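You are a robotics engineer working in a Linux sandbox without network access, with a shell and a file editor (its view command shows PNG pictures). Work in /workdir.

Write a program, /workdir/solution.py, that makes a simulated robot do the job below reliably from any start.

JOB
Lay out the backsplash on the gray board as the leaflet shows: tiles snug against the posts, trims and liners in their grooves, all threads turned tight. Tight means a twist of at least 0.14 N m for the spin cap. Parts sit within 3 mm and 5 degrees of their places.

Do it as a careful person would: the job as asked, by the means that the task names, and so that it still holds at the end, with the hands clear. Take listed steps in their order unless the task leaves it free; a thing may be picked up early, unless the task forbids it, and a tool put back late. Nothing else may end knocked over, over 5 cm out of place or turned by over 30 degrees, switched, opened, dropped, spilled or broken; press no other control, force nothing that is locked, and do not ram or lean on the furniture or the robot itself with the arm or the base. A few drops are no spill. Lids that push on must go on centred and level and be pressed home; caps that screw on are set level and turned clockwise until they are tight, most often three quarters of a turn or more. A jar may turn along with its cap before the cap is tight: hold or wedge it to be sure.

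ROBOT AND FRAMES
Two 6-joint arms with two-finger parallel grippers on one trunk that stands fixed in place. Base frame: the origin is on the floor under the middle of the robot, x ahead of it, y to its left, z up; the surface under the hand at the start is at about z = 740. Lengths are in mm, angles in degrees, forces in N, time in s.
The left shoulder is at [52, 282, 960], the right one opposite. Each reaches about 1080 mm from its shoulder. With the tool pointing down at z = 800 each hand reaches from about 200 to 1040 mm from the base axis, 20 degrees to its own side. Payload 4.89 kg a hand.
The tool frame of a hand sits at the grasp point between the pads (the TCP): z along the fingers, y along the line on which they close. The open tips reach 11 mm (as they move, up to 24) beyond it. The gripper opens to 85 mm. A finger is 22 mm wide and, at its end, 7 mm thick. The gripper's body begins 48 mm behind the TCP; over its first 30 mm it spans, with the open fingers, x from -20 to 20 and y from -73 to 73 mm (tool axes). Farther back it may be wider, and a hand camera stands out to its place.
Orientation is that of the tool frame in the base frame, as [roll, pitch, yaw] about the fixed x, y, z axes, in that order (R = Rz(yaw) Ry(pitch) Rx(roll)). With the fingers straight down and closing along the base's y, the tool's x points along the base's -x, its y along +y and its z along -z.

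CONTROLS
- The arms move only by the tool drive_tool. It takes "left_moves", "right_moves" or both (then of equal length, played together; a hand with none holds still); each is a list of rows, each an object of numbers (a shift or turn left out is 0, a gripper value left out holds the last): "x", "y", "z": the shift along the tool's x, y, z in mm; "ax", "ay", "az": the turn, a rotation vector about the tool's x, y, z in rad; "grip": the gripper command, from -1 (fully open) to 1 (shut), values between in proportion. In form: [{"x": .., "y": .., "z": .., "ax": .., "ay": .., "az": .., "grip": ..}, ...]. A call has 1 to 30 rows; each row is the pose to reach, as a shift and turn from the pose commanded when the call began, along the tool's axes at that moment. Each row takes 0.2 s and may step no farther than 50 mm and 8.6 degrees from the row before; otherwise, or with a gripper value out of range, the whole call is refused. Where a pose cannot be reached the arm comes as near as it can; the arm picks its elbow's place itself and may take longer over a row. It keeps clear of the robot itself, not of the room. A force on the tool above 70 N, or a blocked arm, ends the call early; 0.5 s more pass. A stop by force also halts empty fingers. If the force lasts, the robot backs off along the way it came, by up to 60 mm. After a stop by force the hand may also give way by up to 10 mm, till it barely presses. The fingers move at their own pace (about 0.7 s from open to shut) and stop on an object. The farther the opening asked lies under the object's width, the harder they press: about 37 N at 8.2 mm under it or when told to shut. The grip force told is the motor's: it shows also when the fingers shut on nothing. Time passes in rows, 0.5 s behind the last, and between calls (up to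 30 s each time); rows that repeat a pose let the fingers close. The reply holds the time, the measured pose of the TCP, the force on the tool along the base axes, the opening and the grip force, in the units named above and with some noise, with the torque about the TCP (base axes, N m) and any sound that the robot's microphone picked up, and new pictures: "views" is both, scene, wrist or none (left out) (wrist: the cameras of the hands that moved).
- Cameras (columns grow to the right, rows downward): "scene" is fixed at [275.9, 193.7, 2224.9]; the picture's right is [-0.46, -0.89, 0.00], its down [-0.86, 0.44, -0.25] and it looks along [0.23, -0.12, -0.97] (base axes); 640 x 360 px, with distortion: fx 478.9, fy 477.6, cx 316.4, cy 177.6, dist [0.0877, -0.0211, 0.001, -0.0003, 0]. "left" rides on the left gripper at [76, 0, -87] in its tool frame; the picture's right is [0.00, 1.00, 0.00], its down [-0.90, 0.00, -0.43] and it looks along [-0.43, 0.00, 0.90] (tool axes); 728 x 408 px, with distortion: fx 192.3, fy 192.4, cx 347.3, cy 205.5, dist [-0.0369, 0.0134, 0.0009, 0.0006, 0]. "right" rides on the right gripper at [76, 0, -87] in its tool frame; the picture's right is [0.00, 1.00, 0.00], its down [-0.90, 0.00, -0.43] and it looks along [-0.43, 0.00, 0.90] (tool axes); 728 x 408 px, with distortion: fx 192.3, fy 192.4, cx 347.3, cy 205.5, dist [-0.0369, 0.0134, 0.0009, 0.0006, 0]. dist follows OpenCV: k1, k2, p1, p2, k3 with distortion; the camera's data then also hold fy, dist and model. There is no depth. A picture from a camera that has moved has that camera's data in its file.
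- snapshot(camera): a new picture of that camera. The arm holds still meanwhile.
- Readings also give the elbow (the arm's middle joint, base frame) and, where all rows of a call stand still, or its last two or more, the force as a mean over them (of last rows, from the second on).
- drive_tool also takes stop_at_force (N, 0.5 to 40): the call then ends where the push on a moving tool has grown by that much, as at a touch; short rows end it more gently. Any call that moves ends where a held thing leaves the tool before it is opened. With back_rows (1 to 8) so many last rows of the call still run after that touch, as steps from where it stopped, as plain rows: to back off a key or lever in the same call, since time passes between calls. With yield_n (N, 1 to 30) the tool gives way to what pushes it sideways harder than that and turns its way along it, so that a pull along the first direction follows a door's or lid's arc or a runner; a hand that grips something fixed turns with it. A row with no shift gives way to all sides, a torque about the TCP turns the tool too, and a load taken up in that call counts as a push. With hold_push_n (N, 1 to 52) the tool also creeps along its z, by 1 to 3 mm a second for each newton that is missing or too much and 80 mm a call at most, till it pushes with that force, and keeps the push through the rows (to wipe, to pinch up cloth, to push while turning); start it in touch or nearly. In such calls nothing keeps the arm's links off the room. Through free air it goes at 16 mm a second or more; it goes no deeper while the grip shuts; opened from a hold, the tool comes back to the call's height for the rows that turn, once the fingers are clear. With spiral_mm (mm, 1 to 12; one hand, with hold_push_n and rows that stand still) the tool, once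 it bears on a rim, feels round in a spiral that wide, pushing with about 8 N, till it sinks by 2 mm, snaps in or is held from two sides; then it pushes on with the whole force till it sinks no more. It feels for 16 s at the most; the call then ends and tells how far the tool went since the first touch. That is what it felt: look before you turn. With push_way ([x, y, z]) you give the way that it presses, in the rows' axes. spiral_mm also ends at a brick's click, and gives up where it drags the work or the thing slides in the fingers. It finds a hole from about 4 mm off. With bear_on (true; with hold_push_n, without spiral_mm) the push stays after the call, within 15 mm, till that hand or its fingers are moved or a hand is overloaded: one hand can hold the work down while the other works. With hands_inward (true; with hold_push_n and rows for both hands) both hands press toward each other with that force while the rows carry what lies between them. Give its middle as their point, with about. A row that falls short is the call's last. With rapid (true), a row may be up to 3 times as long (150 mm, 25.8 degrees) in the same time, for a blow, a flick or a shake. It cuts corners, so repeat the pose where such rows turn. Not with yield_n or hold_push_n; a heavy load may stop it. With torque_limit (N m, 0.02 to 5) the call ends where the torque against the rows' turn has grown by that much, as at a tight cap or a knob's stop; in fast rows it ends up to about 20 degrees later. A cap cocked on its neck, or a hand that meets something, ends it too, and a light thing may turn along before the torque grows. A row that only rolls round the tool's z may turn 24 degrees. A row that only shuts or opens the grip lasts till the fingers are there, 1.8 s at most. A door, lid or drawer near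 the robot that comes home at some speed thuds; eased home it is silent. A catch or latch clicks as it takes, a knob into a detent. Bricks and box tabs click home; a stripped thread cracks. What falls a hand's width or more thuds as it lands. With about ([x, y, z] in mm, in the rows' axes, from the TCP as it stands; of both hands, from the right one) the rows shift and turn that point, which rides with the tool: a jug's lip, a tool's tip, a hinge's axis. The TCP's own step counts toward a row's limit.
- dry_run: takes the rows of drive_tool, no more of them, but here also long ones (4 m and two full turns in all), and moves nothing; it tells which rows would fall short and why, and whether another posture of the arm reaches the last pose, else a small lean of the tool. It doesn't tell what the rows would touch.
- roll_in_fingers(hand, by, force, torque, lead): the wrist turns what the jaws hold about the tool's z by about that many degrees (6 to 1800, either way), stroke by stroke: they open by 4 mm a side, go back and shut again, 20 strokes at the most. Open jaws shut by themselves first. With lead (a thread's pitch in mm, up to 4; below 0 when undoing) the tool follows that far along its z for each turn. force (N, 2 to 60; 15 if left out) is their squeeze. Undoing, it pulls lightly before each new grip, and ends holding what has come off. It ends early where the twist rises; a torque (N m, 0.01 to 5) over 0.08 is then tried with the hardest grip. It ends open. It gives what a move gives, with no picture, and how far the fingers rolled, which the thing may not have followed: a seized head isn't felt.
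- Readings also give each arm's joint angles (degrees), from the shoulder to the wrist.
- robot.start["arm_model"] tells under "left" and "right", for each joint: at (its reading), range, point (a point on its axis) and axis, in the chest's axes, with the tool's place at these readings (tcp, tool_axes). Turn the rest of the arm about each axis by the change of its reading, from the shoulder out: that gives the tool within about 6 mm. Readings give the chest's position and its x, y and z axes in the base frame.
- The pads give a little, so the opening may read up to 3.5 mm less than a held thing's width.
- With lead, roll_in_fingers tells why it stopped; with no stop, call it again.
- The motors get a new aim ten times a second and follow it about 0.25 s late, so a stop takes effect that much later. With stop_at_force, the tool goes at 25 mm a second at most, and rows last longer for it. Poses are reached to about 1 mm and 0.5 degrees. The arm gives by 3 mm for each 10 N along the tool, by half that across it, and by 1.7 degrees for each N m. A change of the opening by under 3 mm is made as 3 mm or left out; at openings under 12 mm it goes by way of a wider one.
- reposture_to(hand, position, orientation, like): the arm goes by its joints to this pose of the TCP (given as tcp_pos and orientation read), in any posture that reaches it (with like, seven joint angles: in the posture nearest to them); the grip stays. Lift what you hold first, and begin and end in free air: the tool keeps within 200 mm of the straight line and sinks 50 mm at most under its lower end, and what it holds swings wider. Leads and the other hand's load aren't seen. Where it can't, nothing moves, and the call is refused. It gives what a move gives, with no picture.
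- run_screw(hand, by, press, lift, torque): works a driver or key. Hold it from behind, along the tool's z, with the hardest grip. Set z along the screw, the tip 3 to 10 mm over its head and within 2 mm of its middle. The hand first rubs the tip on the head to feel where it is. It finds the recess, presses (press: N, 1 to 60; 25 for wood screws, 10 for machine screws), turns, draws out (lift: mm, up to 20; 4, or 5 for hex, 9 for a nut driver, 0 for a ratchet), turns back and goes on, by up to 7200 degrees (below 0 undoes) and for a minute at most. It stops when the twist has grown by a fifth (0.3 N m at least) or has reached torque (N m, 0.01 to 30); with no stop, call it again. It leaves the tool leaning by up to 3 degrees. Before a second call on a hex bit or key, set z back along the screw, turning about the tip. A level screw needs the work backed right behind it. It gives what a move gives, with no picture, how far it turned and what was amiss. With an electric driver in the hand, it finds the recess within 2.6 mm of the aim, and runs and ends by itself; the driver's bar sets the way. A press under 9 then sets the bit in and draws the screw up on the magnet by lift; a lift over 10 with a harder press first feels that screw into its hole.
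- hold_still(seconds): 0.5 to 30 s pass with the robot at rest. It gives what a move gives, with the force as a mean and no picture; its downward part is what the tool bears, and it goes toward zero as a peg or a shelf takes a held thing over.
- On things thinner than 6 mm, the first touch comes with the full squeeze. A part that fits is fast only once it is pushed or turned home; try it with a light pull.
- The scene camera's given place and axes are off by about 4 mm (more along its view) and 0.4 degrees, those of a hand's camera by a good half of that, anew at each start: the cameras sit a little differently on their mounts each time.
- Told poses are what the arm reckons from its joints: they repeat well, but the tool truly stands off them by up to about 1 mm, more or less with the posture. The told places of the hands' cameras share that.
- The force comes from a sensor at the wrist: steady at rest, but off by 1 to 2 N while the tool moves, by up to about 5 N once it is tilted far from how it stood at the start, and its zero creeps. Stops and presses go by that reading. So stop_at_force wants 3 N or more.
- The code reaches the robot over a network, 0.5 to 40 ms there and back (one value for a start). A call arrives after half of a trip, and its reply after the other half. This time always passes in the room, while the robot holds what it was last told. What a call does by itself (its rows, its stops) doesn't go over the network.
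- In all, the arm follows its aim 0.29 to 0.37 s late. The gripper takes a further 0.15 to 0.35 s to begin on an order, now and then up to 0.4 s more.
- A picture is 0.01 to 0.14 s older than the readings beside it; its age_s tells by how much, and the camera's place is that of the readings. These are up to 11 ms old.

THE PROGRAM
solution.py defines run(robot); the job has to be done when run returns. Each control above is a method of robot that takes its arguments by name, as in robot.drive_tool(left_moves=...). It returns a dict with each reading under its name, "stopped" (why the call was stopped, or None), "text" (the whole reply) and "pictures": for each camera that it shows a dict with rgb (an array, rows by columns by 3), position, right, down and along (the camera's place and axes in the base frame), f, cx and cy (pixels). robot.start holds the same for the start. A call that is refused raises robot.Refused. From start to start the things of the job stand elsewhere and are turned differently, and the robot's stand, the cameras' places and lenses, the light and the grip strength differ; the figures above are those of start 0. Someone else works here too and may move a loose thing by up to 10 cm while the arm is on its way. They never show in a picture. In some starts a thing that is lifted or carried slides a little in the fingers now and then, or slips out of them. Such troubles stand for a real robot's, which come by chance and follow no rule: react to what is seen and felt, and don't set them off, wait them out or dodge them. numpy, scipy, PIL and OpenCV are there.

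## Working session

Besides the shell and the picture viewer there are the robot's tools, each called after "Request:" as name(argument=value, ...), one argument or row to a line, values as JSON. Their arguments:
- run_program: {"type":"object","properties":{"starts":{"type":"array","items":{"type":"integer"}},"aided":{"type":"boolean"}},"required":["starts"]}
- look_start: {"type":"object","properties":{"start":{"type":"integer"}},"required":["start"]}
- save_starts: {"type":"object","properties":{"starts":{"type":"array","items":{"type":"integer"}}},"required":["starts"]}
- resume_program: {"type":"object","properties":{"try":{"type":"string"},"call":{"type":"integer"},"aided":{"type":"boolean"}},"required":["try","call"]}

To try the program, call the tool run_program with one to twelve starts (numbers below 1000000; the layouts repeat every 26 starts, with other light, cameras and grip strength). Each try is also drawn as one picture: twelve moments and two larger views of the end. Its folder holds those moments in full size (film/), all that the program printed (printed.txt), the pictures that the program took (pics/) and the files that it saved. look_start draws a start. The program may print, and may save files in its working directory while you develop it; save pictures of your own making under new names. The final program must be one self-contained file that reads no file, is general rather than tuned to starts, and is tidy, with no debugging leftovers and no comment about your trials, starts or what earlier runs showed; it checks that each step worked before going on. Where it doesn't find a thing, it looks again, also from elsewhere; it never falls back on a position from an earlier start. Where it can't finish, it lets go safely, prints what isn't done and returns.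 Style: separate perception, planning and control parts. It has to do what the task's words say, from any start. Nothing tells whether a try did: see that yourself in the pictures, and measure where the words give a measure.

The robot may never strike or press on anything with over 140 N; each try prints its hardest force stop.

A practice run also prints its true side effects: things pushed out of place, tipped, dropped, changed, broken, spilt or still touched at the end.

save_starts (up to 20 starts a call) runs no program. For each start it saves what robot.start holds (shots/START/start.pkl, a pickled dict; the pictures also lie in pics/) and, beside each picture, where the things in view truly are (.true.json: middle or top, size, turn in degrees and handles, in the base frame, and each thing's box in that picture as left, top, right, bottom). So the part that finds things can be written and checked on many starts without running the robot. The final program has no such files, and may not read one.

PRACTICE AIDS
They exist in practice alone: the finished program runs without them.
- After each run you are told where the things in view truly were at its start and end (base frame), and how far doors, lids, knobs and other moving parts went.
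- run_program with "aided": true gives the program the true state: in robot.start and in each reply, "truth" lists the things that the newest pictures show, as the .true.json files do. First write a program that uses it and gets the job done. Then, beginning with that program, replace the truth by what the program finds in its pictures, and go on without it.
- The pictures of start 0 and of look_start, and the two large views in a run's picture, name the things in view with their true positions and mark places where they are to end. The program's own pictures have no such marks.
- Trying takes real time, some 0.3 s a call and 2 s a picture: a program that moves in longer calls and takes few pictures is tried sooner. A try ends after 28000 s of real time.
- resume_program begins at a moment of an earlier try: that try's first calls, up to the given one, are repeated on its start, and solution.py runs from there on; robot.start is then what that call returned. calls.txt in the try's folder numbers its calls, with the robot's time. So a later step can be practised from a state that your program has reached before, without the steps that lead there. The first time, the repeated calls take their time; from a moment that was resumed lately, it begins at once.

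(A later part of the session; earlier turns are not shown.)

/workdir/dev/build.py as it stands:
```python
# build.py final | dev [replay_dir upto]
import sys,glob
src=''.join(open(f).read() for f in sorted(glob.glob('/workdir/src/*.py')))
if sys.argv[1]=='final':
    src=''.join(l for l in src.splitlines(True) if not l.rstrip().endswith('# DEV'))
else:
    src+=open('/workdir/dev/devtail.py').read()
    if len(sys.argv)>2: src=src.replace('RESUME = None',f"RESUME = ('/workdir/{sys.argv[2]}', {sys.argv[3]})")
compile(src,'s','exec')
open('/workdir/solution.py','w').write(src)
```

Request:
resume_program(
  try="024_start51",
  call=783,
  aided=true,
)

```text
start 51: the program ran to its end; ended at 1841 s after 295 calls; force stops 0; side effects: none; picture: runs/027_start51/film.png
truly, at the start (base frame, mm): leveling post middle [728.0, 376.0, 758.0], turned 82.0 degrees; leveling post middle [823.0, 446.0, 758.0], turned -11.0 degrees; leveling post middle [989.0, 500.0, 758.0], turned 128.0 degrees; teal glazed tile middle [726.0, 279.0, 746.0], turned -100.0 degrees; white glazed tile middle [794.0, -334.0, 746.0], turned -84.0 degrees; white glazed tile middle [604.0, 280.0, 746.0], turned -113.0 degrees; yellow glazed tile middle [722.0, -330.0, 746.0], turned -90.0 degrees; white glazed tile middle [879.0, 318.0, 746.0], turned 85.0 degrees; yellow glazed tile middle [522.0, -222.0, 746.0], turned -94.0 degrees; teal glazed tile middle [804.0, 310.0, 746.0], turned -90.0 degrees; teal glazed tile middle [902.0, -370.0, 746.0], turned -89.0 degrees; brass edge trim middle [866.0, -35.0, 752.0], turned -85.0 degrees; pencil liner middle [935.0, 114.0, 752.0], turned 88.0 degrees; short end trim middle [997.0, 387.0, 752.0], turned -163.0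 degrees; pencil liner middle [962.0, -171.0, 752.0], turned -89.0 degrees; short end trim middle [1060.0, -351.0, 752.0], turned 100.0 degrees
truly, at the end (base frame, mm): leveling post middle [730.0, 92.0, 767.0], turned 90.0 degrees; leveling post middle [730.0, -10.0, 767.0], turned 0.0 degrees; teal glazed tile middle [703.0, 144.0, 758.0], turned 89.0 degrees; white glazed tile middle [703.0, -61.0, 758.0], turned 90.0 degrees; white glazed tile middle [703.0, 41.0, 758.0], turned 90.0 degrees; yellow glazed tile middle [703.0, -164.0, 758.0], turned 91.0 degrees; white glazed tile middle [757.0, 144.0, 758.0], turned -90.0 degrees; yellow glazed tile middle [757.0, 41.0, 758.0], turned -90.0 degrees; teal glazed tile middle [757.0, -164.0, 758.0], turned -90.0 degrees; teal glazed tile middle [757.0, -61.0, 758.0], turned 90.0 degrees; brass edge trim middle [670.0, -11.0, 761.0], turned -90.0 degrees; pencil liner middle [791.0, 91.0, 761.0], turned 90.0 degrees; short end trim middle [730.0, 203.0, 761.0], turned -180.0 degrees; pencil liner middle [792.0, -113.0, 761.0], turned -90.0 degrees; short end trim middle [730.0, -224.0, 761.0], turned 180.0 degrees; spin cap middle [730.0, -112.0, 778.0], turned -2.0 degrees
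[132] long trim: the long trim does not sit right
[295] Done.
```

```bash
cd /workdir && grep -v align $(ls -d runs/* | tail -1)/log.txt | cut -c1-200 | head -60
```

```text
[0 0] == right short trim
[3 1368] dragged [-120.    0.    0.] [-119.08   -0.1    -0.61] [ 4.3 -0.9  5.8]
[4 1370] == right short trim
[10 1379] traced short trim TOPPLED (-120, array([ 964.58, -352.2 ,  738.42]), 0, np.float64(0.99)) T[0.8 3.2 0. ] y-0.0 t90
[10 1379] == right short trim
[15 1391] confirm 0.94 [-0.01  0.08  0.21]
[15 1391] take short trim right [ 964.44 -352.29  740.  ] -120 gap 46.0 height 2.0 lean 0 T[0.6 3.3 0. ] y0.0 t90
[20 1399] gripped 24.1 [ 0.25 -0.44 -0.3  -0.2   0.2   0.07] [ 0.9 -0.3 -0.6]
[26 1413] take short trim left [443.26 -13.51 824.31] -25 gap 34.0 height 7.0 lean 45 T[283.2 208.8 -71.8] y24.8 t0
[29 1418] gripped 11.9 [-0.01 -0.31 -0.31 -0.2  -0.22 -0.08] [-0.9  1.1  2.4]
[41 1438] lowered [-0.37  0.52  0.93  0.1   0.4   0.1 ] [-0.7 -0.4  5.2] [ 0.09 -0.12  0.01]
[44 1442] == right short trim
[51 1456] confirm 0.99 [0.93 0.39 0.01]
[51 1456] take short trim right [442.24  -0.86 740.  ] -25 gap 34.0 height 4.0 lean 0 T[-1.2  1.9  0. ] y0.2 t0
[54 1460] gripped 11.9 [-0.02 -0.52  0.03 -0.1   0.2   0.02] [0.2 0.  0.2]
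[61 1472] lowered [-0.07  0.81 -0.13 -0.2  -0.4   0.05] [0.6 0.5 8.2] [-0.1   0.47  0.02]
[64 1476] == right short trim
[69 1481] confirm 1.0 [0.15 0.05 0.42]
[69 1481] take short trim right [ 728.81 -236.85  752.  ] 0 gap 34.0 height 16.0 lean 0 T[0.2 1.9 0. ] y0.3 t0
[73 1487] gripped 11.9 [-0.   -0.29  0.42  0.1   0.3   0.08] [ 1.2 -0.4  0.4]
[75 1488] fit_held 0.94 49
[75 1488] held [-0.55  0.73 -0.09 -0.03  0.15 -0.06] T[0.5 1.5 0.1] y0.2 t2
[82 1497] lowered [-0.01 -0.03  0.26  0.23 -0.05 -0.08] [ 0.2 -0.5  1. ] [0.1  0.   0.02]
[86 1501] inspect 0.97 [ 0.31 -0.79 -0.11  0.04  0.32 -0.08] T[0.3 1.4 0.1] y0.3 t0
[86 1501] == long trim
[91 1511] confirm 1.0 [0.   0.15 0.02]
[91 1511] take long trim right [865.21 -37.02 740.  ] 95 gap 26.0 height 4.0 lean 0 T[0.8 2.  0. ] y-0.0 t0
[94 1516] gripped 11.9 [-0.48  0.13  0.12 -0.2   0.1   0.07] [0.4 0.3 0.1]
[104 1532] lowered [-0.59  0.36 -0.23 -0.   -0.1   0.14] [ 0.9 -0.3  1.3] [0.05 0.09 0.  ]
[107 1535] == long trim
[112 1546] confirm 0.96 [ 0.    0.64 -0.04]
[112 1546] take long trim right [655.12  -9.98 752.  ] 90 gap 34.0 height 16.0 lean 0 T[-0.1 -0.   0. ] y0.5 t0
[115 1550] gripped 11.9 [ 0.08  0.17  0.12 -0.5   0.1  -0.2 ] [ 0.6 -0.3  0.9]
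[117 1551] fit_held 0.99 68
[117 1551] held [ 0.   -0.3   0.    0.01  0.05  0.1 ] T[ 0.3 -0.2  0.7] y0.7 t1
[124 1560] lowered [-0.21 -0.58 -1.23  0.09  0.25 -0.19] [1.4 1.  0.3] [-0.03  0.1   0.04]
[127 1566] rubbed 1.7 [-0.3   0.53  0.27 -0.41 -0.45  0.11] [0.7 0.  0.6] [0.09 0.05 0.03]
[132 1573] inspect 0.9 [-2.1   1.11 -0.63  0.51 -0.34  0.17] T[0.6 3.  0.7] y0.0 t0
[132 1573] !! long trim: the long trim does not sit right
[134 1575] == long trim
[140 1584] traced long trim  (90, array([669.67, -12.49, 747.55]), 0, np.float64(0.97)) T[0.6 1.7 0. ] y0.2 t0
[146 1613] audit front tile 1 (teal) 0.93 [-0.84 -0.33  0.13  0.15 -0.15 -0.79] T[-1.4  0.8  0. ] y-0.7 t0
[146 1613] audit front tile 2 (white) 0.96 [-0.14 -0.01 -0.32 -0.17 -0.    0.12] T[-1.   1.5  0.1] y0.7 t0
[146 1613] audit front tile 3 (white) 0.97 [ 0.01  0.07 -0.38 -0.12 -0.28  0.15] T[-0.9  2.2  0.1] y0.4 t0
[146 1613] audit front tile 4 (yellow) 0.57 [-1.24  0.17  0.12  0.07  0.1  -0.54] T[ 0.1  1.8 -0.5] y1.3 t0
[146 1613] audit back tile 1 (white) 0.98 [-0.78 -0.68 -0.12 -0.19  0.23  0.05] T[-0.1  1.3  0.1] y0.4 t0
[146 1613] audit back tile 2 (yellow) 0.87 [-0.25 -1.52 -0.92 -1.95  0.4  -0.13] T[0.3 1.  0.3] y0.6 t0
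[146 1613] audit back tile 3 (teal) 0.91 [-0.02 -0.64  0.5  -0.8   0.89 -0.67] T[0.3 2.1 0.1] y0.4 t0
[146 1613] audit back tile 4 (teal) 0.93 [ 0.42 -0.48  0.31 -0.24  0.43 -0.19] T[ 0.6  3.1 -0.1] y0.5 t0
[146 1613] audit left spin cap 0.93 [ 0.16 -0.14  0.36 -0.2  -0.31 -2.1 ] 
[146 1613] audit middle spin cap 0.88 [ 0.65  0.01  0.63  0.16 -0.1  -6.03] 
[146 1613] audit right spin cap 0.7 [ 1.26  0.37  0.44  0.11 -0.28 -3.99] 
[146 1613] audit left short trim 0.84 [-0.7  -0.45  0.03  0.41  0.34  0.29] T[-0.5  2.7  0.2] y0.1 t0
[146 1613] audit right short trim 0.74 [ 0.12 -0.55  0.26 -0.06 -0.04  0.09] T[0.3 1.4 0.1] y0.3 t0
[146 1613] == long trim
[146 1613] == left liner
[152 1630] confirm 0.64 [-0.1  -0.52  0.12]
[152 1630] take liner left [935.99 112.08 740.  ] 88 gap 38.0 height 5.88 lean 6 T[-1.   1.9  0. ] y0.2 t0
[156 1636] gripped 16.0 [-0.23  0.92  0.65 -0.1   0.08  0.23] [ 0.1 -0.9  1.5]
[164 1647] lowered [ 0.77  0.2  -0.17  0.   -0.1   0.1 ] [-1.5 -0.2  6.2] [0.11 0.09 0.01]
```

```bash
cd /workdir && python3 dev/lint.py; python3 dev/build.py dev; ls dev/hook.py; df -h /workdir | tail -1; du -sh runs
```

```text
unused __getattr__
unused glob
unused json
/dev/vda        252G  9.6G   72G  12% /
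8.0G	runsls: cannot access 'dev/hook.py': No such file or directory
```

Request:
run_program(
  starts=[56,57,58,59,60,61,62,63,64,65,66,67],
  aided=true,
)

```text
start 56: the program ran to its end; ended at 1347 s after 815 calls; force stops 0; side effects: none; picture: runs/028_start56/film.png
truly, at the start (base frame, mm): leveling post middle [539.0, 524.0, 758.0], turned -174.0 degrees; leveling post middle [660.0, 538.0, 758.0], turned 149.0 degrees; leveling post middle [948.0, 505.0, 758.0], turned 46.0 degrees; teal glazed tile middle [633.0, 385.0, 746.0], turned -89.0 degrees; white glazed tile middle [693.0, -294.0, 746.0], turned -85.0 degrees; white glazed tile middle [505.0, 418.0, 746.0], turned 146.0 degrees; yellow glazed tile middle [600.0, -276.0, 746.0], turned -75.0 degrees; white glazed tile middle [812.0, 370.0, 746.0], turned -123.0 degrees; yellow glazed tile middle [465.0, -175.0, 746.0], turned -143.0 degrees; teal glazed tile middle [704.0, 393.0, 746.0], turned -95.0 degrees; teal glazed tile middle [792.0, -277.0, 746.0], turned -177.0 degrees; brass edge trim middle [782.0, 11.0, 752.0], turned -87.0 degrees; pencil liner middle [843.0, 160.0, 752.0], turned -100.0 degrees; short end trim middle [841.0, 478.0, 752.0], turned 2.0 degrees; pencil liner middle [868.0, -58.0, 752.0], turned -94.0 degrees; short end trim middle [847.0, -435.0, 752.0], turned 108.0 degrees
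truly, at the end (base frame, mm): teal glazed tile middle [603.0, 194.0, 758.0], turned 90.0 degrees; white glazed tile middle [603.0, -11.0, 758.0], turned 90.0 degrees; white glazed tile middle [602.0, 91.0, 758.0], turned 90.0 degrees; yellow glazed tile middle [657.0, 91.0, 758.0], turned 90.0 degrees; white glazed tile middle [656.0, 194.0, 758.0], turned 91.0 degrees; yellow glazed tile middle [603.0, -114.0, 758.0], turned -89.0 degrees; teal glazed tile middle [656.0, -114.0, 758.0], turned 89.0 degrees; teal glazed tile middle [657.0, -11.0, 758.0], turned -90.0 degrees; brass edge trim middle [570.0, 39.0, 761.0], turned -90.0 degrees; pencil liner middle [692.0, 143.0, 761.0], turned 90.0 degrees; short end trim middle [630.0, 253.0, 761.0], turned 0.0 degrees; pencil liner middle [692.0, -63.0, 761.0], turned -90.0 degrees; short end trim middle [630.0, -173.0, 761.0], turned -180.0 degrees; spin cap middle [630.0, 40.0, 778.0], turned -1.0 degrees; spin cap middle [630.0, 142.0, 778.0], turned 1.0 degrees; spin cap middle [630.0, -62.0, 778.0], turned 1.0 degrees
[815] Done.

start 57: the program ran to its end; ended at 1563 s after 950 calls; force stops 0; side effects: none; picture: runs/028_start57/film.png
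truly, at the start (base frame, mm): leveling post middle [638.0, 390.0, 758.0], turned -119.0 degrees; leveling post middle [809.0, 529.0, 758.0], turned 20.0 degrees; leveling post middle [882.0, 506.0, 758.0], turned -69.0 degrees; teal glazed tile middle [727.0, 333.0, 746.0], turned -99.0 degrees; white glazed tile middle [805.0, -253.0, 746.0], turned -79.0 degrees; white glazed tile middle [508.0, 316.0, 746.0], turned 173.0 degrees; yellow glazed tile middle [722.0, -257.0, 746.0], turned -83.0 degrees; white glazed tile middle [882.0, 380.0, 746.0], turned -91.0 degrees; yellow glazed tile middle [563.0, -273.0, 746.0], turned 98.0 degrees; teal glazed tile middle [804.0, 375.0, 746.0], turned -88.0 degrees; teal glazed tile middle [880.0, -309.0, 746.0], turned -90.0 degrees; brass edge trim middle [851.0, 22.0, 752.0], turned -88.0 degrees; pencil liner middle [949.0, 166.0, 752.0], turned 100.0 degrees; short end trim middle [1012.0, 361.0, 752.0], turned 154.0 degrees; pencil liner middle [952.0, -102.0, 752.0], turned -95.0 degrees; short end trim middle [1026.0, -286.0, 752.0], turned -106.0 degrees
truly, at the end (base frame, mm): leveling post middle [730.0, -63.0, 767.0], turned 0.0 degrees; teal glazed tile middle [703.0, 194.0, 758.0], turned 89.0 degrees; white glazed tile middle [703.0, -11.0, 758.0], turned 90.0 degrees; white glazed tile middle [703.0, 91.0, 758.0], turned 90.0 degrees; yellow glazed tile middle [703.0, -114.0, 758.0], turned -90.0 degrees; white glazed tile middle [757.0, 194.0, 758.0], turned 90.0 degrees; yellow glazed tile middle [757.0, 91.0, 758.0], turned -90.0 degrees; teal glazed tile middle [756.0, -114.0, 758.0], turned 90.0 degrees; teal glazed tile middle [756.0, -12.0, 758.0], turned 90.0 degrees; brass edge trim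 middle [670.0, 40.0, 761.0], turned -90.0 degrees; pencil liner middle [791.0, 143.0, 761.0], turned 90.0 degrees; short end trim middle [730.0, 253.0, 761.0], turned -180.0 degrees; pencil liner middle [792.0, -63.0, 761.0], turned -90.0 degrees; short end trim middle [729.0, -173.0, 761.0], turned -180.0 degrees; spin cap middle [730.0, 142.0, 778.0], turned 179.0 degrees; spin cap middle [730.0, 40.0, 778.0], turned 0.0 degrees
[881] right liner: the liner slipped out of the fingers
[950] Done.

start 58: the program ran to its end; ended at 1510 s after 929 calls; force stops 0; side effects: none; picture: runs/028_start58/film.png
truly, at the start (base frame, mm): leveling post middle [619.0, 499.0, 758.0], turned -143.0 degrees; leveling post middle [792.0, 579.0, 758.0], turned -107.0 degrees; leveling post middle [787.0, 477.0, 758.0], turned -61.0 degrees; teal glazed tile middle [683.0, 382.0, 746.0], turned -97.0 degrees; white glazed tile middle [751.0, -278.0, 746.0], turned -91.0 degrees; white glazed tile middle [503.0, 270.0, 746.0], turned -82.0 degrees; yellow glazed tile middle [633.0, -258.0, 746.0], turned -91.0 degrees; white glazed tile middle [863.0, 358.0, 746.0], turned -87.0 degrees; yellow glazed tile middle [546.0, -274.0, 746.0], turned 73.0 degrees; teal glazed tile middle [765.0, 372.0, 746.0], turned -82.0 degrees; teal glazed tile middle [951.0, -212.0, 746.0], turned 23.0 degrees; brass edge trim middle [799.0, 75.0, 752.0], turned -92.0 degrees; pencil liner middle [903.0, 183.0, 752.0], turned 83.0 degrees; short end trim middle [1012.0, 383.0, 752.0], turned 160.0 degrees; pencil liner middle [927.0, -39.0, 752.0], turned -88.0 degrees; short end trim middle [936.0, -367.0, 752.0], turned 88.0 degrees
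truly, at the end (base frame, mm): teal glazed tile middle [654.0, 195.0, 758.0], turned 89.0 degrees; white glazed tile middle [653.0, -11.0, 758.0], turned -90.0 degrees; white glazed tile middle [653.0, 92.0, 758.0], turned -89.0 degrees; yellow glazed tile middle [653.0, -114.0, 758.0], turned -90.0 degrees; white glazed tile middle [707.0, 194.0, 758.0], turned 90.0 degrees; yellow glazed tile middle [707.0, 92.0, 758.0], turned 90.0 degrees; teal glazed tile middle [707.0, -114.0, 758.0], turned -91.0 degrees; teal glazed tile middle [707.0, -11.0, 758.0], turned 90.0 degrees; brass edge trim middle [620.0, 39.0, 761.0], turned -90.0 degrees; pencil liner middle [742.0, 142.0, 761.0], turned 90.0 degrees; short end trim middle [680.0, 253.0, 761.0], turned -180.0 degrees; pencil liner middle [742.0, -63.0, 761.0], turned -90.0 degrees; short end trim middle [679.0, -173.0, 761.0], turned 180.0 degrees; spin cap middle [680.0, -62.0, 778.0], turned -179.0 degrees; spin cap middle [680.0, 40.0, 778.0], turned 180.0 degrees; spin cap middle [680.0, 143.0, 778.0], turned 178.0 degrees
[804] left liner: the liner slipped out of the fingers
[929] Done.

start 59: the program ran to its end; ended at 1461 s after 933 calls; force stops 0; side effects: none; picture: runs/028_start59/film.png
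truly, at the start (base frame, mm): leveling post middle [849.0, 520.0, 758.0], turned 171.0 degrees; leveling post middle [742.0, 431.0, 758.0], turned 168.0 degrees; leveling post middle [768.0, 511.0, 758.0], turned -58.0 degrees; teal glazed tile middle [728.0, 277.0, 746.0], turned -93.0 degrees; white glazed tile middle [804.0, -318.0, 746.0], turned -85.0 degrees; white glazed tile middle [530.0, 217.0, 746.0], turned 57.0 degrees; yellow glazed tile middle [720.0, -427.0, 746.0], turned -100.0 degrees; white glazed tile middle [888.0, 320.0, 746.0], turned -82.0 degrees; yellow glazed tile middle [485.0, -291.0, 746.0], turned -165.0 degrees; teal glazed tile middle [804.0, 332.0, 746.0], turned -84.0 degrees; teal glazed tile middle [902.0, -282.0, 746.0], turned 173.0 degrees; brass edge trim middle [868.0, -29.0, 752.0], turned -86.0 degrees; pencil liner middle [940.0, 141.0, 752.0], turned -105.0 degrees; short end trim middle [1006.0, 275.0, 752.0], turned 13.0 degrees; pencil liner middle [942.0, -81.0, 752.0], turned -95.0 degrees; short end trim middle [1042.0, -383.0, 752.0], turned -20.0 degrees
truly, at the end (base frame, mm): leveling post middle [730.0, 93.0, 767.0], turned 178.0 degrees; teal glazed tile middle [703.0, 145.0, 758.0], turned 90.0 degrees; white glazed tile middle [703.0, -61.0, 758.0], turned 90.0 degrees; white glazed tile middle [703.0, 42.0, 758.0], turned -89.0 degrees; yellow glazed tile middle [757.0, 41.0, 758.0], turned 90.0 degrees; white glazed tile middle [756.0, 145.0, 758.0], turned -89.0 degrees; yellow glazed tile middle [703.0, -164.0, 758.0], turned -89.0 degrees; teal glazed tile middle [757.0, -164.0, 758.0], turned -91.0 degrees; teal glazed tile middle [757.0, -61.0, 758.0], turned -90.0 degrees; brass edge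 trim middle [670.0, -11.0, 761.0], turned -90.0 degrees; pencil liner middle [791.0, 92.0, 761.0], turned 90.0 degrees; short end trim middle [730.0, 203.0, 761.0], turned 0.0 degrees; pencil liner middle [791.0, -113.0, 761.0], turned -90.0 degrees; short end trim middle [730.0, -223.0, 761.0], turned 0.0 degrees; spin cap middle [730.0, 93.0, 778.0], turned -1.0 degrees; spin cap middle [730.0, -113.0, 778.0], turned -1.0 degrees
[933] Done.

start 60: the program ran to its end; ended at 1485 s after 914 calls; force stops 0; side effects: none; picture: runs/028_start60/film.png
truly, at the start (base frame, mm): leveling post middle [777.0, 432.0, 758.0], turned -156.0 degrees; leveling post middle [735.0, 524.0, 758.0], turned 1.0 degrees; leveling post middle [862.0, 499.0, 758.0], turned -68.0 degrees; teal glazed tile middle [612.0, 453.0, 746.0], turned -68.0 degrees; white glazed tile middle [801.0, -285.0, 746.0], turned -93.0 degrees; white glazed tile middle [496.0, 252.0, 746.0], turned -170.0 degrees; yellow glazed tile middle [700.0, -254.0, 746.0], turned -104.0 degrees; white glazed tile middle [897.0, 395.0, 746.0], turned -99.0 degrees; yellow glazed tile middle [491.0, -277.0, 746.0], turned -178.0 degrees; teal glazed tile middle [717.0, 330.0, 746.0], turned -96.0 degrees; teal glazed tile middle [900.0, -383.0, 746.0], turned 115.0 degrees; brass edge trim middle [852.0, 24.0, 752.0], turned -90.0 degrees; pencil liner middle [918.0, 150.0, 752.0], turned -97.0 degrees; short end trim middle [1012.0, 379.0, 752.0], turned -96.0 degrees; pencil liner middle [925.0, -71.0, 752.0], turned -96.0 degrees; short end trim middle [1033.0, -327.0, 752.0], turned 68.0 degrees
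truly, at the end (base frame, mm): leveling post middle [730.0, -63.0, 767.0], turned -1.0 degrees; teal glazed tile middle [757.0, -115.0, 758.0], turned -91.0 degrees; white glazed tile middle [703.0, -11.0, 758.0], turned -90.0 degrees; white glazed tile middle [703.0, 92.0, 758.0], turned 90.0 degrees; yellow glazed tile middle [703.0, -115.0, 758.0], turned -89.0 degrees; white glazed tile middle [756.0, 195.0, 758.0], turned 91.0 degrees; yellow glazed tile middle [757.0, 92.0, 758.0], turned -90.0 degrees; teal glazed tile middle [703.0, 195.0, 758.0], turned 90.0 degrees; teal glazed tile middle [757.0, -12.0, 758.0], turned -90.0 degrees; brass edge trim middle [670.0, 39.0, 761.0], turned -90.0 degrees; pencil liner middle [792.0, 142.0, 761.0], turned -90.0 degrees; short end trim middle [730.0, 253.0, 761.0], turned -180.0 degrees; pencil liner middle [791.0, -62.0, 761.0], turned -90.0 degrees; short end trim middle [729.0, -173.0, 761.0], turned 0.0 degrees; spin cap middle [730.0, -63.0, 778.0], turned 1.0 degrees; spin cap middle [730.0, 143.0, 778.0], turned 2.0 degrees
[914] Done.

start 61: the program ran to its end; ended at 1562 s after 965 calls; force stops 0; side effects: none; picture: runs/028_start61/film.png
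truly, at the start (base frame, mm): leveling post middle [662.0, 460.0, 758.0], turned -106.0 degrees; leveling post middle [801.0, 462.0, 758.0], turned 17.0 degrees; leveling post middle [903.0, 450.0, 758.0], turned -24.0 degrees; teal glazed tile middle [731.0, 377.0, 746.0], turned -85.0 degrees; white glazed tile middle [809.0, -259.0, 746.0], turned -101.0 degrees; white glazed tile middle [530.0, 302.0, 746.0], turned 123.0 degrees; yellow glazed tile middle [715.0, -322.0, 746.0], turned -106.0 degrees; white glazed tile middle [915.0, 348.0, 746.0], turned 89.0 degrees; yellow glazed tile middle [577.0, -298.0, 746.0], turned 152.0 degrees; teal glazed tile middle [828.0, 369.0, 746.0], turned -75.0 degrees; teal glazed tile middle [917.0, -282.0, 746.0], turned 90.0 degrees; brass edge trim middle [864.0, 26.0, 752.0], turned -94.0 degrees; pencil liner middle [935.0, 160.0, 752.0], turned -90.0 degrees; short end trim middle [1016.0, 416.0, 752.0], turned -136.0 degrees; pencil liner middle [911.0, -103.0, 752.0], turned -87.0 degrees; short end trim middle [1068.0, -354.0, 752.0], turned -17.0 degrees
truly, at the end (base frame, mm): leveling post middle [730.0, 142.0, 767.0], turned -90.0 degrees; teal glazed tile middle [703.0, 194.0, 758.0], turned 90.0 degrees; white glazed tile middle [703.0, -11.0, 758.0], turned -90.0 degrees; white glazed tile middle [703.0, 91.0, 758.0], turned 90.0 degrees; yellow glazed tile middle [704.0, -115.0, 758.0], turned -89.0 degrees; white glazed tile middle [757.0, 194.0, 758.0], turned -89.0 degrees; yellow glazed tile middle [757.0, 91.0, 758.0], turned -90.0 degrees; teal glazed tile middle [757.0, -114.0, 758.0], turned -91.0 degrees; teal glazed tile middle [757.0, -11.0, 758.0], turned -90.0 degrees; brass edge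 trim middle [671.0, 39.0, 761.0], turned -90.0 degrees; pencil liner middle [792.0, 142.0, 761.0], turned -90.0 degrees; short end trim middle [730.0, 254.0, 761.0], turned -180.0 degrees; pencil liner middle [792.0, -62.0, 761.0], turned -90.0 degrees; short end trim middle [730.0, -173.0, 761.0], turned 0.0 degrees; spin cap middle [730.0, 142.0, 778.0], turned 0.0 degrees; spin cap middle [730.0, 40.0, 778.0], turned 180.0 degrees
[135] right post: the post slipped out of the fingers
[772] right short trim: the short trim slipped out of the fingers
[965] Done.

start 62: the program ran to its end; ended at 1422 s after 874 calls; force stops 0; side effects: none; picture: runs/028_start62/film.png
truly, at the start (base frame, mm): leveling post middle [624.0, 493.0, 758.0], turned -138.0 degrees; leveling post middle [701.0, 546.0, 758.0], turned 44.0 degrees; leveling post middle [818.0, 478.0, 758.0], turned 31.0 degrees; teal glazed tile middle [679.0, 377.0, 746.0], turned -95.0 degrees; white glazed tile middle [762.0, -286.0, 746.0], turned -84.0 degrees; white glazed tile middle [533.0, 295.0, 746.0], turned -133.0 degrees; yellow glazed tile middle [660.0, -245.0, 746.0], turned 8.0 degrees; white glazed tile middle [825.0, 345.0, 746.0], turned -90.0 degrees; yellow glazed tile middle [425.0, -230.0, 746.0], turned 82.0 degrees; teal glazed tile middle [752.0, 340.0, 746.0], turned -89.0 degrees; teal glazed tile middle [849.0, -317.0, 746.0], turned -80.0 degrees; brass edge trim middle [849.0, 51.0, 752.0], turned -91.0 degrees; pencil liner middle [915.0, 142.0, 752.0], turned -94.0 degrees; short end trim middle [897.0, 360.0, 752.0], turned -89.0 degrees; pencil liner middle [897.0, -99.0, 752.0], turned -84.0 degrees; short end trim middle [1026.0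, -245.0, 752.0], turned -125.0 degrees
truly, at the end (base frame, mm): leveling post middle [680.0, -62.0, 767.0], turned 0.0 degrees; teal glazed tile middle [707.0, -114.0, 758.0], turned 90.0 degrees; white glazed tile middle [654.0, -11.0, 758.0], turned 89.0 degrees; white glazed tile middle [654.0, 91.0, 758.0], turned 91.0 degrees; yellow glazed tile middle [653.0, -114.0, 758.0], turned 91.0 degrees; white glazed tile middle [707.0, 194.0, 758.0], turned 90.0 degrees; yellow glazed tile middle [707.0, 91.0, 758.0], turned 90.0 degrees; teal glazed tile middle [653.0, 194.0, 758.0], turned 89.0 degrees; teal glazed tile middle [707.0, -11.0, 758.0], turned 90.0 degrees; brass edge trim middle [620.0, 39.0, 761.0], turned -90.0 degrees; pencil liner middle [741.0, 143.0, 761.0], turned -90.0 degrees; short end trim middle [680.0, 254.0, 761.0], turned -180.0 degrees; pencil liner middle [742.0, -63.0, 761.0], turned -90.0 degrees; short end trim middle [680.0, -173.0, 761.0], turned 180.0 degrees; spin cap middle [680.0, -62.0, 778.0], turned -180.0 degrees; spin cap middle [680.0, 143.0, 778.0], turned -2.0 degrees
[874] Done.

start 63: the program ran to its end; ended at 1388 s after 899 calls; force stops 0; side effects: none; picture: runs/028_start63/film.png
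truly, at the start (base frame, mm): leveling post middle [678.0, 504.0, 758.0], turned 171.0 degrees; leveling post middle [834.0, 488.0, 758.0], turned -92.0 degrees; leveling post middle [905.0, 476.0, 758.0], turned -76.0 degrees; teal glazed tile middle [726.0, 377.0, 746.0], turned -76.0 degrees; white glazed tile middle [793.0, -246.0, 746.0], turned -93.0 degrees; white glazed tile middle [543.0, 337.0, 746.0], turned 114.0 degrees; yellow glazed tile middle [713.0, -253.0, 746.0], turned -90.0 degrees; white glazed tile middle [879.0, 338.0, 746.0], turned -84.0 degrees; yellow glazed tile middle [569.0, -229.0, 746.0], turned 164.0 degrees; teal glazed tile middle [804.0, 360.0, 746.0], turned -90.0 degrees; teal glazed tile middle [883.0, -341.0, 746.0], turned 179.0 degrees; brass edge trim middle [898.0, 57.0, 752.0], turned -92.0 degrees; pencil liner middle [943.0, 170.0, 752.0], turned -86.0 degrees; short end trim middle [997.0, 326.0, 752.0], turned -21.0 degrees; pencil liner middle [846.0, 46.0, 752.0], turned -91.0 degrees; short end trim middle [917.0, -244.0, 752.0], turned -20.0 degrees
truly, at the end (base frame, mm): leveling post middle [730.0, -62.0, 768.0], turned -90.0 degrees; teal glazed tile middle [704.0, 194.0, 758.0], turned -90.0 degrees; white glazed tile middle [703.0, -11.0, 758.0], turned -89.0 degrees; white glazed tile middle [703.0, 91.0, 758.0], turned 90.0 degrees; yellow glazed tile middle [703.0, -114.0, 758.0], turned -89.0 degrees; white glazed tile middle [757.0, 194.0, 758.0], turned -89.0 degrees; yellow glazed tile middle [757.0, 91.0, 758.0], turned -90.0 degrees; teal glazed tile middle [757.0, -114.0, 758.0], turned 90.0 degrees; teal glazed tile middle [757.0, -11.0, 758.0], turned -90.0 degrees; brass edge trim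 middle [670.0, 40.0, 761.0], turned -90.0 degrees; pencil liner middle [791.0, -63.0, 761.0], turned -90.0 degrees; short end trim middle [730.0, 254.0, 761.0], turned 0.0 degrees; pencil liner middle [791.0, 143.0, 761.0], turned -90.0 degrees; short end trim middle [730.0, -173.0, 761.0], turned -1.0 degrees; spin cap middle [730.0, 143.0, 778.0], turned -1.0 degrees; spin cap middle [730.0, 40.0, 778.0], turned 179.0 degrees
[320] back tile 1 (white): the white tile slipped out of the fingers
[899] Done.

start 64: the program ran to its end; ended at 1430 s after 882 calls; force stops 0; side effects: none; picture: runs/028_start64/film.png
truly, at the start (base frame, mm): leveling post middle [592.0, 413.0, 758.0], turned -167.0 degrees; leveling post middle [755.0, 374.0, 758.0], turned 127.0 degrees; leveling post middle [779.0, 506.0, 758.0], turned 52.0 degrees; teal glazed tile middle [668.0, 256.0, 746.0], turned -105.0 degrees; white glazed tile middle [731.0, -360.0, 746.0], turned 94.0 degrees; white glazed tile middle [556.0, 233.0, 746.0], turned 137.0 degrees; yellow glazed tile middle [638.0, -350.0, 746.0], turned 62.0 degrees; white glazed tile middle [831.0, 249.0, 746.0], turned -91.0 degrees; yellow glazed tile middle [405.0, -323.0, 746.0], turned 164.0 degrees; teal glazed tile middle [757.0, 231.0, 746.0], turned -82.0 degrees; teal glazed tile middle [867.0, -354.0, 746.0], turned -107.0 degrees; brass edge trim middle [805.0, -74.0, 752.0], turned -87.0 degrees; pencil liner middle [888.0, 120.0, 752.0], turned -91.0 degrees; short end trim middle [991.0, 341.0, 752.0], turned 162.0 degrees; pencil liner middle [903.0, -111.0, 752.0], turned -89.0 degrees; short end trim middle [883.0, -515.0, 752.0], turned 171.0 degrees
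truly, at the end (base frame, mm): teal glazed tile middle [653.0, 94.0, 758.0], turned 89.0 degrees; white glazed tile middle [653.0, -111.0, 758.0], turned -90.0 degrees; white glazed tile middle [653.0, -9.0, 758.0], turned 91.0 degrees; yellow glazed tile middle [653.0, -214.0, 758.0], turned 91.0 degrees; white glazed tile middle [707.0, 94.0, 758.0], turned -90.0 degrees; yellow glazed tile middle [707.0, -9.0, 758.0], turned -90.0 degrees; teal glazed tile middle [707.0, -214.0, 758.0], turned -90.0 degrees; teal glazed tile middle [707.0, -111.0, 758.0], turned -90.0 degrees; brass edge trim middle [621.0, -61.0, 761.0], turned -90.0 degrees; pencil liner middle [741.0, 43.0, 761.0], turned -90.0 degrees; short end trim middle [680.0, -273.0, 761.0], turned 180.0 degrees; pencil liner middle [742.0, -163.0, 761.0], turned -90.0 degrees; short end trim middle [680.0, 154.0, 761.0], turned 180.0 degrees; spin cap middle [680.0, -162.0, 778.0], turned -1.0 degrees; spin cap middle [680.0, 43.0, 778.0], turned -2.0 degrees; spin cap middle [680.0, -60.0, 778.0], turned 178.0 degrees
[882] Done.

start 65: the program ran to its end; ended at 1620 s after 1016 calls; force stops 0; side effects: none; picture: runs/028_start65/film.png
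truly, at the start (base frame, mm): leveling post middle [553.0, 525.0, 758.0], turned -161.0 degrees; leveling post middle [587.0, 420.0, 758.0], turned 97.0 degrees; leveling post middle [764.0, 576.0, 758.0], turned -157.0 degrees; teal glazed tile middle [652.0, 421.0, 746.0], turned -91.0 degrees; white glazed tile middle [679.0, -356.0, 746.0], turned -88.0 degrees; white glazed tile middle [451.0, 442.0, 746.0], turned -73.0 degrees; yellow glazed tile middle [708.0, -197.0, 746.0], turned -84.0 degrees; white glazed tile middle [853.0, 411.0, 746.0], turned -94.0 degrees; yellow glazed tile middle [463.0, -120.0, 746.0], turned -118.0 degrees; teal glazed tile middle [738.0, 433.0, 746.0], turned -102.0 degrees; teal glazed tile middle [820.0, -270.0, 746.0], turned -101.0 degrees; brass edge trim middle [837.0, 71.0, 752.0], turned -92.0 degrees; pencil liner middle [895.0, 240.0, 752.0], turned -102.0 degrees; short end trim middle [1016.0, 402.0, 752.0], turned -164.0 degrees; pencil liner middle [888.0, -45.0, 752.0], turned -95.0 degrees; short end trim middle [994.0, -261.0, 752.0], turned -141.0 degrees
truly, at the end (base frame, mm): leveling post middle [680.0, -13.0, 767.0], turned 179.0 degrees; teal glazed tile middle [653.0, 244.0, 758.0], turned 90.0 degrees; white glazed tile middle [653.0, 39.0, 758.0], turned 90.0 degrees; white glazed tile middle [706.0, 244.0, 758.0], turned 91.0 degrees; yellow glazed tile middle [653.0, -64.0, 758.0], turned -89.0 degrees; white glazed tile middle [653.0, 142.0, 758.0], turned 90.0 degrees; yellow glazed tile middle [707.0, 141.0, 758.0], turned -90.0 degrees; teal glazed tile middle [706.0, -64.0, 758.0], turned 89.0 degrees; teal glazed tile middle [707.0, 38.0, 758.0], turned -90.0 degrees; brass edge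 trim middle [620.0, 89.0, 761.0], turned -90.0 degrees; pencil liner middle [742.0, 192.0, 761.0], turned 90.0 degrees; short end trim middle [679.0, 303.0, 761.0], turned -180.0 degrees; pencil liner middle [742.0, -13.0, 761.0], turned -90.0 degrees; short end trim middle [679.0, -123.0, 761.0], turned -180.0 degrees; spin cap middle [680.0, 193.0, 778.0], turned -180.0 degrees; spin cap middle [680.0, 90.0, 778.0], turned 178.0 degrees
[195] right post: the post did not go in
[876] left liner: the liner slipped out of the fingers
[1016] Done.

start 66: the program ran to its end; ended at 1475 s after 886 calls; force stops 0; side effects: none; picture: runs/028_start66/film.png
truly, at the start (base frame, mm): leveling post middle [567.0, 348.0, 758.0], turned -172.0 degrees; leveling post middle [778.0, 353.0, 758.0], turned 127.0 degrees; leveling post middle [882.0, 391.0, 758.0], turned -47.0 degrees; teal glazed tile middle [674.0, 244.0, 746.0], turned -99.0 degrees; white glazed tile middle [740.0, -377.0, 746.0], turned -87.0 degrees; white glazed tile middle [529.0, 110.0, 746.0], turned -85.0 degrees; yellow glazed tile middle [638.0, -343.0, 746.0], turned 37.0 degrees; white glazed tile middle [875.0, 233.0, 746.0], turned -85.0 degrees; yellow glazed tile middle [489.0, -329.0, 746.0], turned -102.0 degrees; teal glazed tile middle [776.0, 260.0, 746.0], turned -82.0 degrees; teal glazed tile middle [852.0, -379.0, 746.0], turned -113.0 degrees; brass edge trim middle [822.0, -86.0, 752.0], turned -85.0 degrees; pencil liner middle [937.0, -13.0, 752.0], turned -86.0 degrees; short end trim middle [1053.0, 263.0, 752.0], turned -53.0 degrees; pencil liner middle [888.0, -159.0, 752.0], turned -95.0 degrees; short end trim middle [934.0, -454.0,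 752.0], turned 88.0 degrees
truly, at the end (base frame, mm): teal glazed tile middle [653.0, 95.0, 758.0], turned 90.0 degrees; white glazed tile middle [653.0, -111.0, 758.0], turned 90.0 degrees; white glazed tile middle [653.0, -8.0, 758.0], turned -89.0 degrees; yellow glazed tile middle [653.0, -214.0, 758.0], turned 91.0 degrees; white glazed tile middle [707.0, 95.0, 758.0], turned -89.0 degrees; yellow glazed tile middle [707.0, -8.0, 758.0], turned -90.0 degrees; teal glazed tile middle [707.0, -214.0, 758.0], turned -90.0 degrees; teal glazed tile middle [707.0, -111.0, 758.0], turned -90.0 degrees; brass edge trim middle [621.0, -61.0, 761.0], turned -90.0 degrees; pencil liner middle [741.0, -163.0, 761.0], turned -90.0 degrees; short end trim middle [679.0, -273.0, 761.0], turned -180.0 degrees; pencil liner middle [741.0, 43.0, 761.0], turned -90.0 degrees; short end trim middle [680.0, 154.0, 761.0], turned -180.0 degrees; spin cap middle [680.0, -60.0, 778.0], turned 179.0 degrees; spin cap middle [680.0, -162.0, 778.0], turned -2.0 degrees; spin cap middle [680.0, 43.0, 778.0], turned -3.0 degrees
[886] Done.

start 67: the program ran to its end; ended at 2027 s after 1191 calls; force stops 0; side effects: none; picture: runs/028_start67/film.png
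truly, at the start (base frame, mm): leveling post middle [647.0, 358.0, 758.0], turned -3.0 degrees; leveling post middle [728.0, 375.0, 758.0], turned -157.0 degrees; leveling post middle [909.0, 391.0, 758.0], turned 102.0 degrees; teal glazed tile middle [710.0, 253.0, 746.0], turned -103.0 degrees; white glazed tile middle [804.0, -373.0, 746.0], turned 102.0 degrees; white glazed tile middle [544.0, 234.0, 746.0], turned -127.0 degrees; yellow glazed tile middle [653.0, -347.0, 746.0], turned -88.0 degrees; white glazed tile middle [876.0, 267.0, 746.0], turned -85.0 degrees; yellow glazed tile middle [523.0, -474.0, 746.0], turned -112.0 degrees; teal glazed tile middle [802.0, 243.0, 746.0], turned -88.0 degrees; teal glazed tile middle [924.0, -416.0, 746.0], turned -94.0 degrees; brass edge trim middle [879.0, -103.0, 752.0], turned -88.0 degrees; pencil liner middle [957.0, 27.0, 752.0], turned -103.0 degrees; short end trim middle [993.0, 275.0, 752.0], turned 16.0 degrees; pencil liner middle [938.0, -192.0, 752.0], turned 95.0 degrees; short end trim middle [1030.0, -335.0, 752.0], turned -180.0 degrees
truly, at the end (base frame, mm): leveling post middle [730.0, 42.0, 767.0], turned 0.0 degrees; teal glazed tile middle [703.0, 94.0, 758.0], turned 90.0 degrees; white glazed tile middle [703.0, -111.0, 758.0], turned -89.0 degrees; white glazed tile middle [703.0, -9.0, 758.0], turned 90.0 degrees; yellow glazed tile middle [703.0, -214.0, 758.0], turned 91.0 degrees; white glazed tile middle [756.0, 94.0, 758.0], turned -90.0 degrees; yellow glazed tile middle [756.0, -9.0, 758.0], turned 90.0 degrees; teal glazed tile middle [757.0, -214.0, 758.0], turned -90.0 degrees; teal glazed tile middle [757.0, -111.0, 758.0], turned 90.0 degrees; brass edge trim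 middle [670.0, -61.0, 761.0], turned -90.0 degrees; pencil liner middle [791.0, -163.0, 761.0], turned -90.0 degrees; short end trim middle [730.0, 153.0, 761.0], turned 0.0 degrees; pencil liner middle [791.0, 44.0, 761.0], turned -90.0 degrees; short end trim middle [730.0, -274.0, 761.0], turned -180.0 degrees; spin cap middle [730.0, -60.0, 778.0], turned 0.0 degrees; spin cap middle [730.0, -162.0, 778.0], turned -1.0 degrees
[261] front tile 3 (white): the white tile slipped out of the fingers
[389] back tile 2 (yellow): the yellow tile slipped out of the fingers
[408] back tile 2 (yellow): the yellow tile slipped out of the fingers
[497] back tile 4 (teal): the teal tile slipped out of the fingers
[775] left short trim: the short trim slipped out of the fingers
[915] long trim: the long trim slipped out of the fingers
[938] long trim: the fingers missed the long trim
[961] long trim: the fingers missed the long trim
[1191] Done.
```

```bash
cd /workdir && ls runs/028_start67 | head -20; awk -F'[][ ]' '($2>=905 && $2<=1030)' runs/028_start67/log.txt | grep -v "align\|audit" | cut -c1-200; echo; for d in runs/028_start*; do echo -n "${d#runs/028_} "; grep "tight?" $d/log.txt | sed 's/\[ */[/g; s/ *\]/]/g' | awk '{printf "%s ", $6}'; grep -c TOPPLED $d/log.txt | tr '\n' ' '; grep "inspect" $d/log.txt | grep -o " t[0-9]*$" | sort | uniq -c | tr -s ' \n' ' '; echo; done
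```

```text
calls.txt
film
film.png
log.txt
looks.pkl
pics
printed.txt
record.pkl
solution.py
states.pkl
[905 1498] inspect 0.99 [ 0.29 -0.62 -0.09  0.03  0.29  0.36] T[-0.4 -0.1  0. ] y-0.4 t0
[905 1498] == long trim
[910 1507] confirm 1.0 [-0.   -0.25 -0.21]
[910 1507] take long trim right [ 878.25 -103.66  740.  ] 92 gap 34.0 height 4.0 lean 0 T[0.8 0.7 0. ] y-0.0 t0
[913 1512] gripped 11.8 [ 0.37  0.38 -0.09 -0.2  -0.    0.04] [ 0.   0.8 -0.1]
[915 1515] STOP stopped in row 3 (right hand): the held thing left the tool; the commanded pose is now the measured one
[915 1515] !! long trim: the long trim slipped out of the fingers
[918 1518] == long trim
[925 1530] traced long trim TOPPLED (-87, array([ 895.73, -103.04,  738.68]), 1, np.float64(0.99)) T[0.7 0.2 0. ] y0.3 t90
[925 1530] == long trim
[930 1566] confirm 1.0 [ 0.    0.24 -0.17]
[930 1566] take long trim right [ 895.13 -102.92  740.  ] -87 gap 38.0 height 7.91 lean 12 T[ 0.9 -0.1  0. ] y0.2 t90
[936 1574] gripped 0.0 [-0.09  0.27  1.25 -0.3   0.2  -0.04] [-0.9  0.8  3.8]
[938 1577] !! long trim: the fingers missed the long trim
[941 1580] == long trim
[948 1592] traced long trim TOPPLED (-88, array([ 904.8 , -102.72,  738.45]), 0, np.float64(0.99)) T[0.5 0.6 0. ] y0.5 t90
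[948 1592] == long trim
[953 1628] confirm 1.0 [ 0.    0.31 -0.08]
[953 1628] take long trim right [ 904.06 -102.48  740.  ] -87 gap 46.0 height 10.56 lean 18 T[0.9 0.5 0. ] y0.4 t90
[959 1636] gripped 0.0 [ 0.13 -0.98  0.34 -0.2   0.05 -0.17] [-0.2  2.4 -0.6]
[961 1638] !! long trim: the fingers missed the long trim
[964 1641] == long trim
[971 1653] traced long trim TOPPLED (-87, array([ 906.23, -102.2 ,  738.57]), 1, np.float64(0.99)) T[ 0.3 -0.   0. ] y0.3 t90
[971 1653] == long trim
[976 1680] confirm 0.58 [0.33 0.98 0.23]
[976 1680] take liner right [ 938.14 -192.45  740.  ] 96 gap 38.0 height 14.0 lean 0 T[-0.1  0.5  0. ] y-0.9 t0
[979 1684] gripped 15.9 [ 0.23  0.25 -0.24 -0.2   0.2   0.29] [0.8 0.9 0.3]
[989 1699] lowered [ 0.49 -0.56 -0.    0.1  -0.1   0.1 ] [-1.3  0.7  6.3] [-0.1   0.1  -0.02]
[992 1703] == long trim
[997 1714] confirm 1.0 [-0.    0.29 -0.09]
[997 1714] take long trim right [ 905.67 -102.57  740.  ] -87 gap 46.0 height 2.0 lean 0 T[0.3 0.6 0. ] y0.3 t90
[1002 1722] gripped 24.1 [ 0.23 -0.4   0.17  0.    0.5   0.07] [ 0.5 -0.1  0. ]
[1009 1737] take long trim left [444.47 -11.36 825.6 ] -25 gap 34.0 height 7.0 lean 45 T[457.9 -98.3 -88.1] y-61.8 t90
[1012 1742] gripped 11.8 [ 0.88  0.01  0.29  0.1  -0.04 -0.05] [-0.8  1.3 -0.6]
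[1025 1764] lowered [-0.24  0.58  0.78  0.   -0.1   0.06] [-0.5  1.1  4.8] [-0.04  0.05 -0.11]
[1028 1768] == long trim

start56 0.54] 0.52] 0.61] 0  25 t0 
start57 0.56] 0.68] 0.52] 0  24 t0 
start58 0.44] 0.63] 0.55] 0  25 t0 
start59 0.62] 0.57] 0.53] 0  24 t0 
start60 0.47] 0.52] 0.49] 0  24 t0 
start61 0.56] 0.58] 0.69] 0  24 t0 
start62 0.51] 0.48] 0.52] 0  24 t0 
start63 0.44] 0.52] 0.58] 0  23 t0 
start64 0.48] 0.51] 0.53] 0  24 t0 
start65 0.49] 0.53] 0.5] 1  25 t0 
start66 0.6] 0.57] 0.53] 0  24 t0 
start67 0.44] 0.55] 0.52] 3  26 t0 
```

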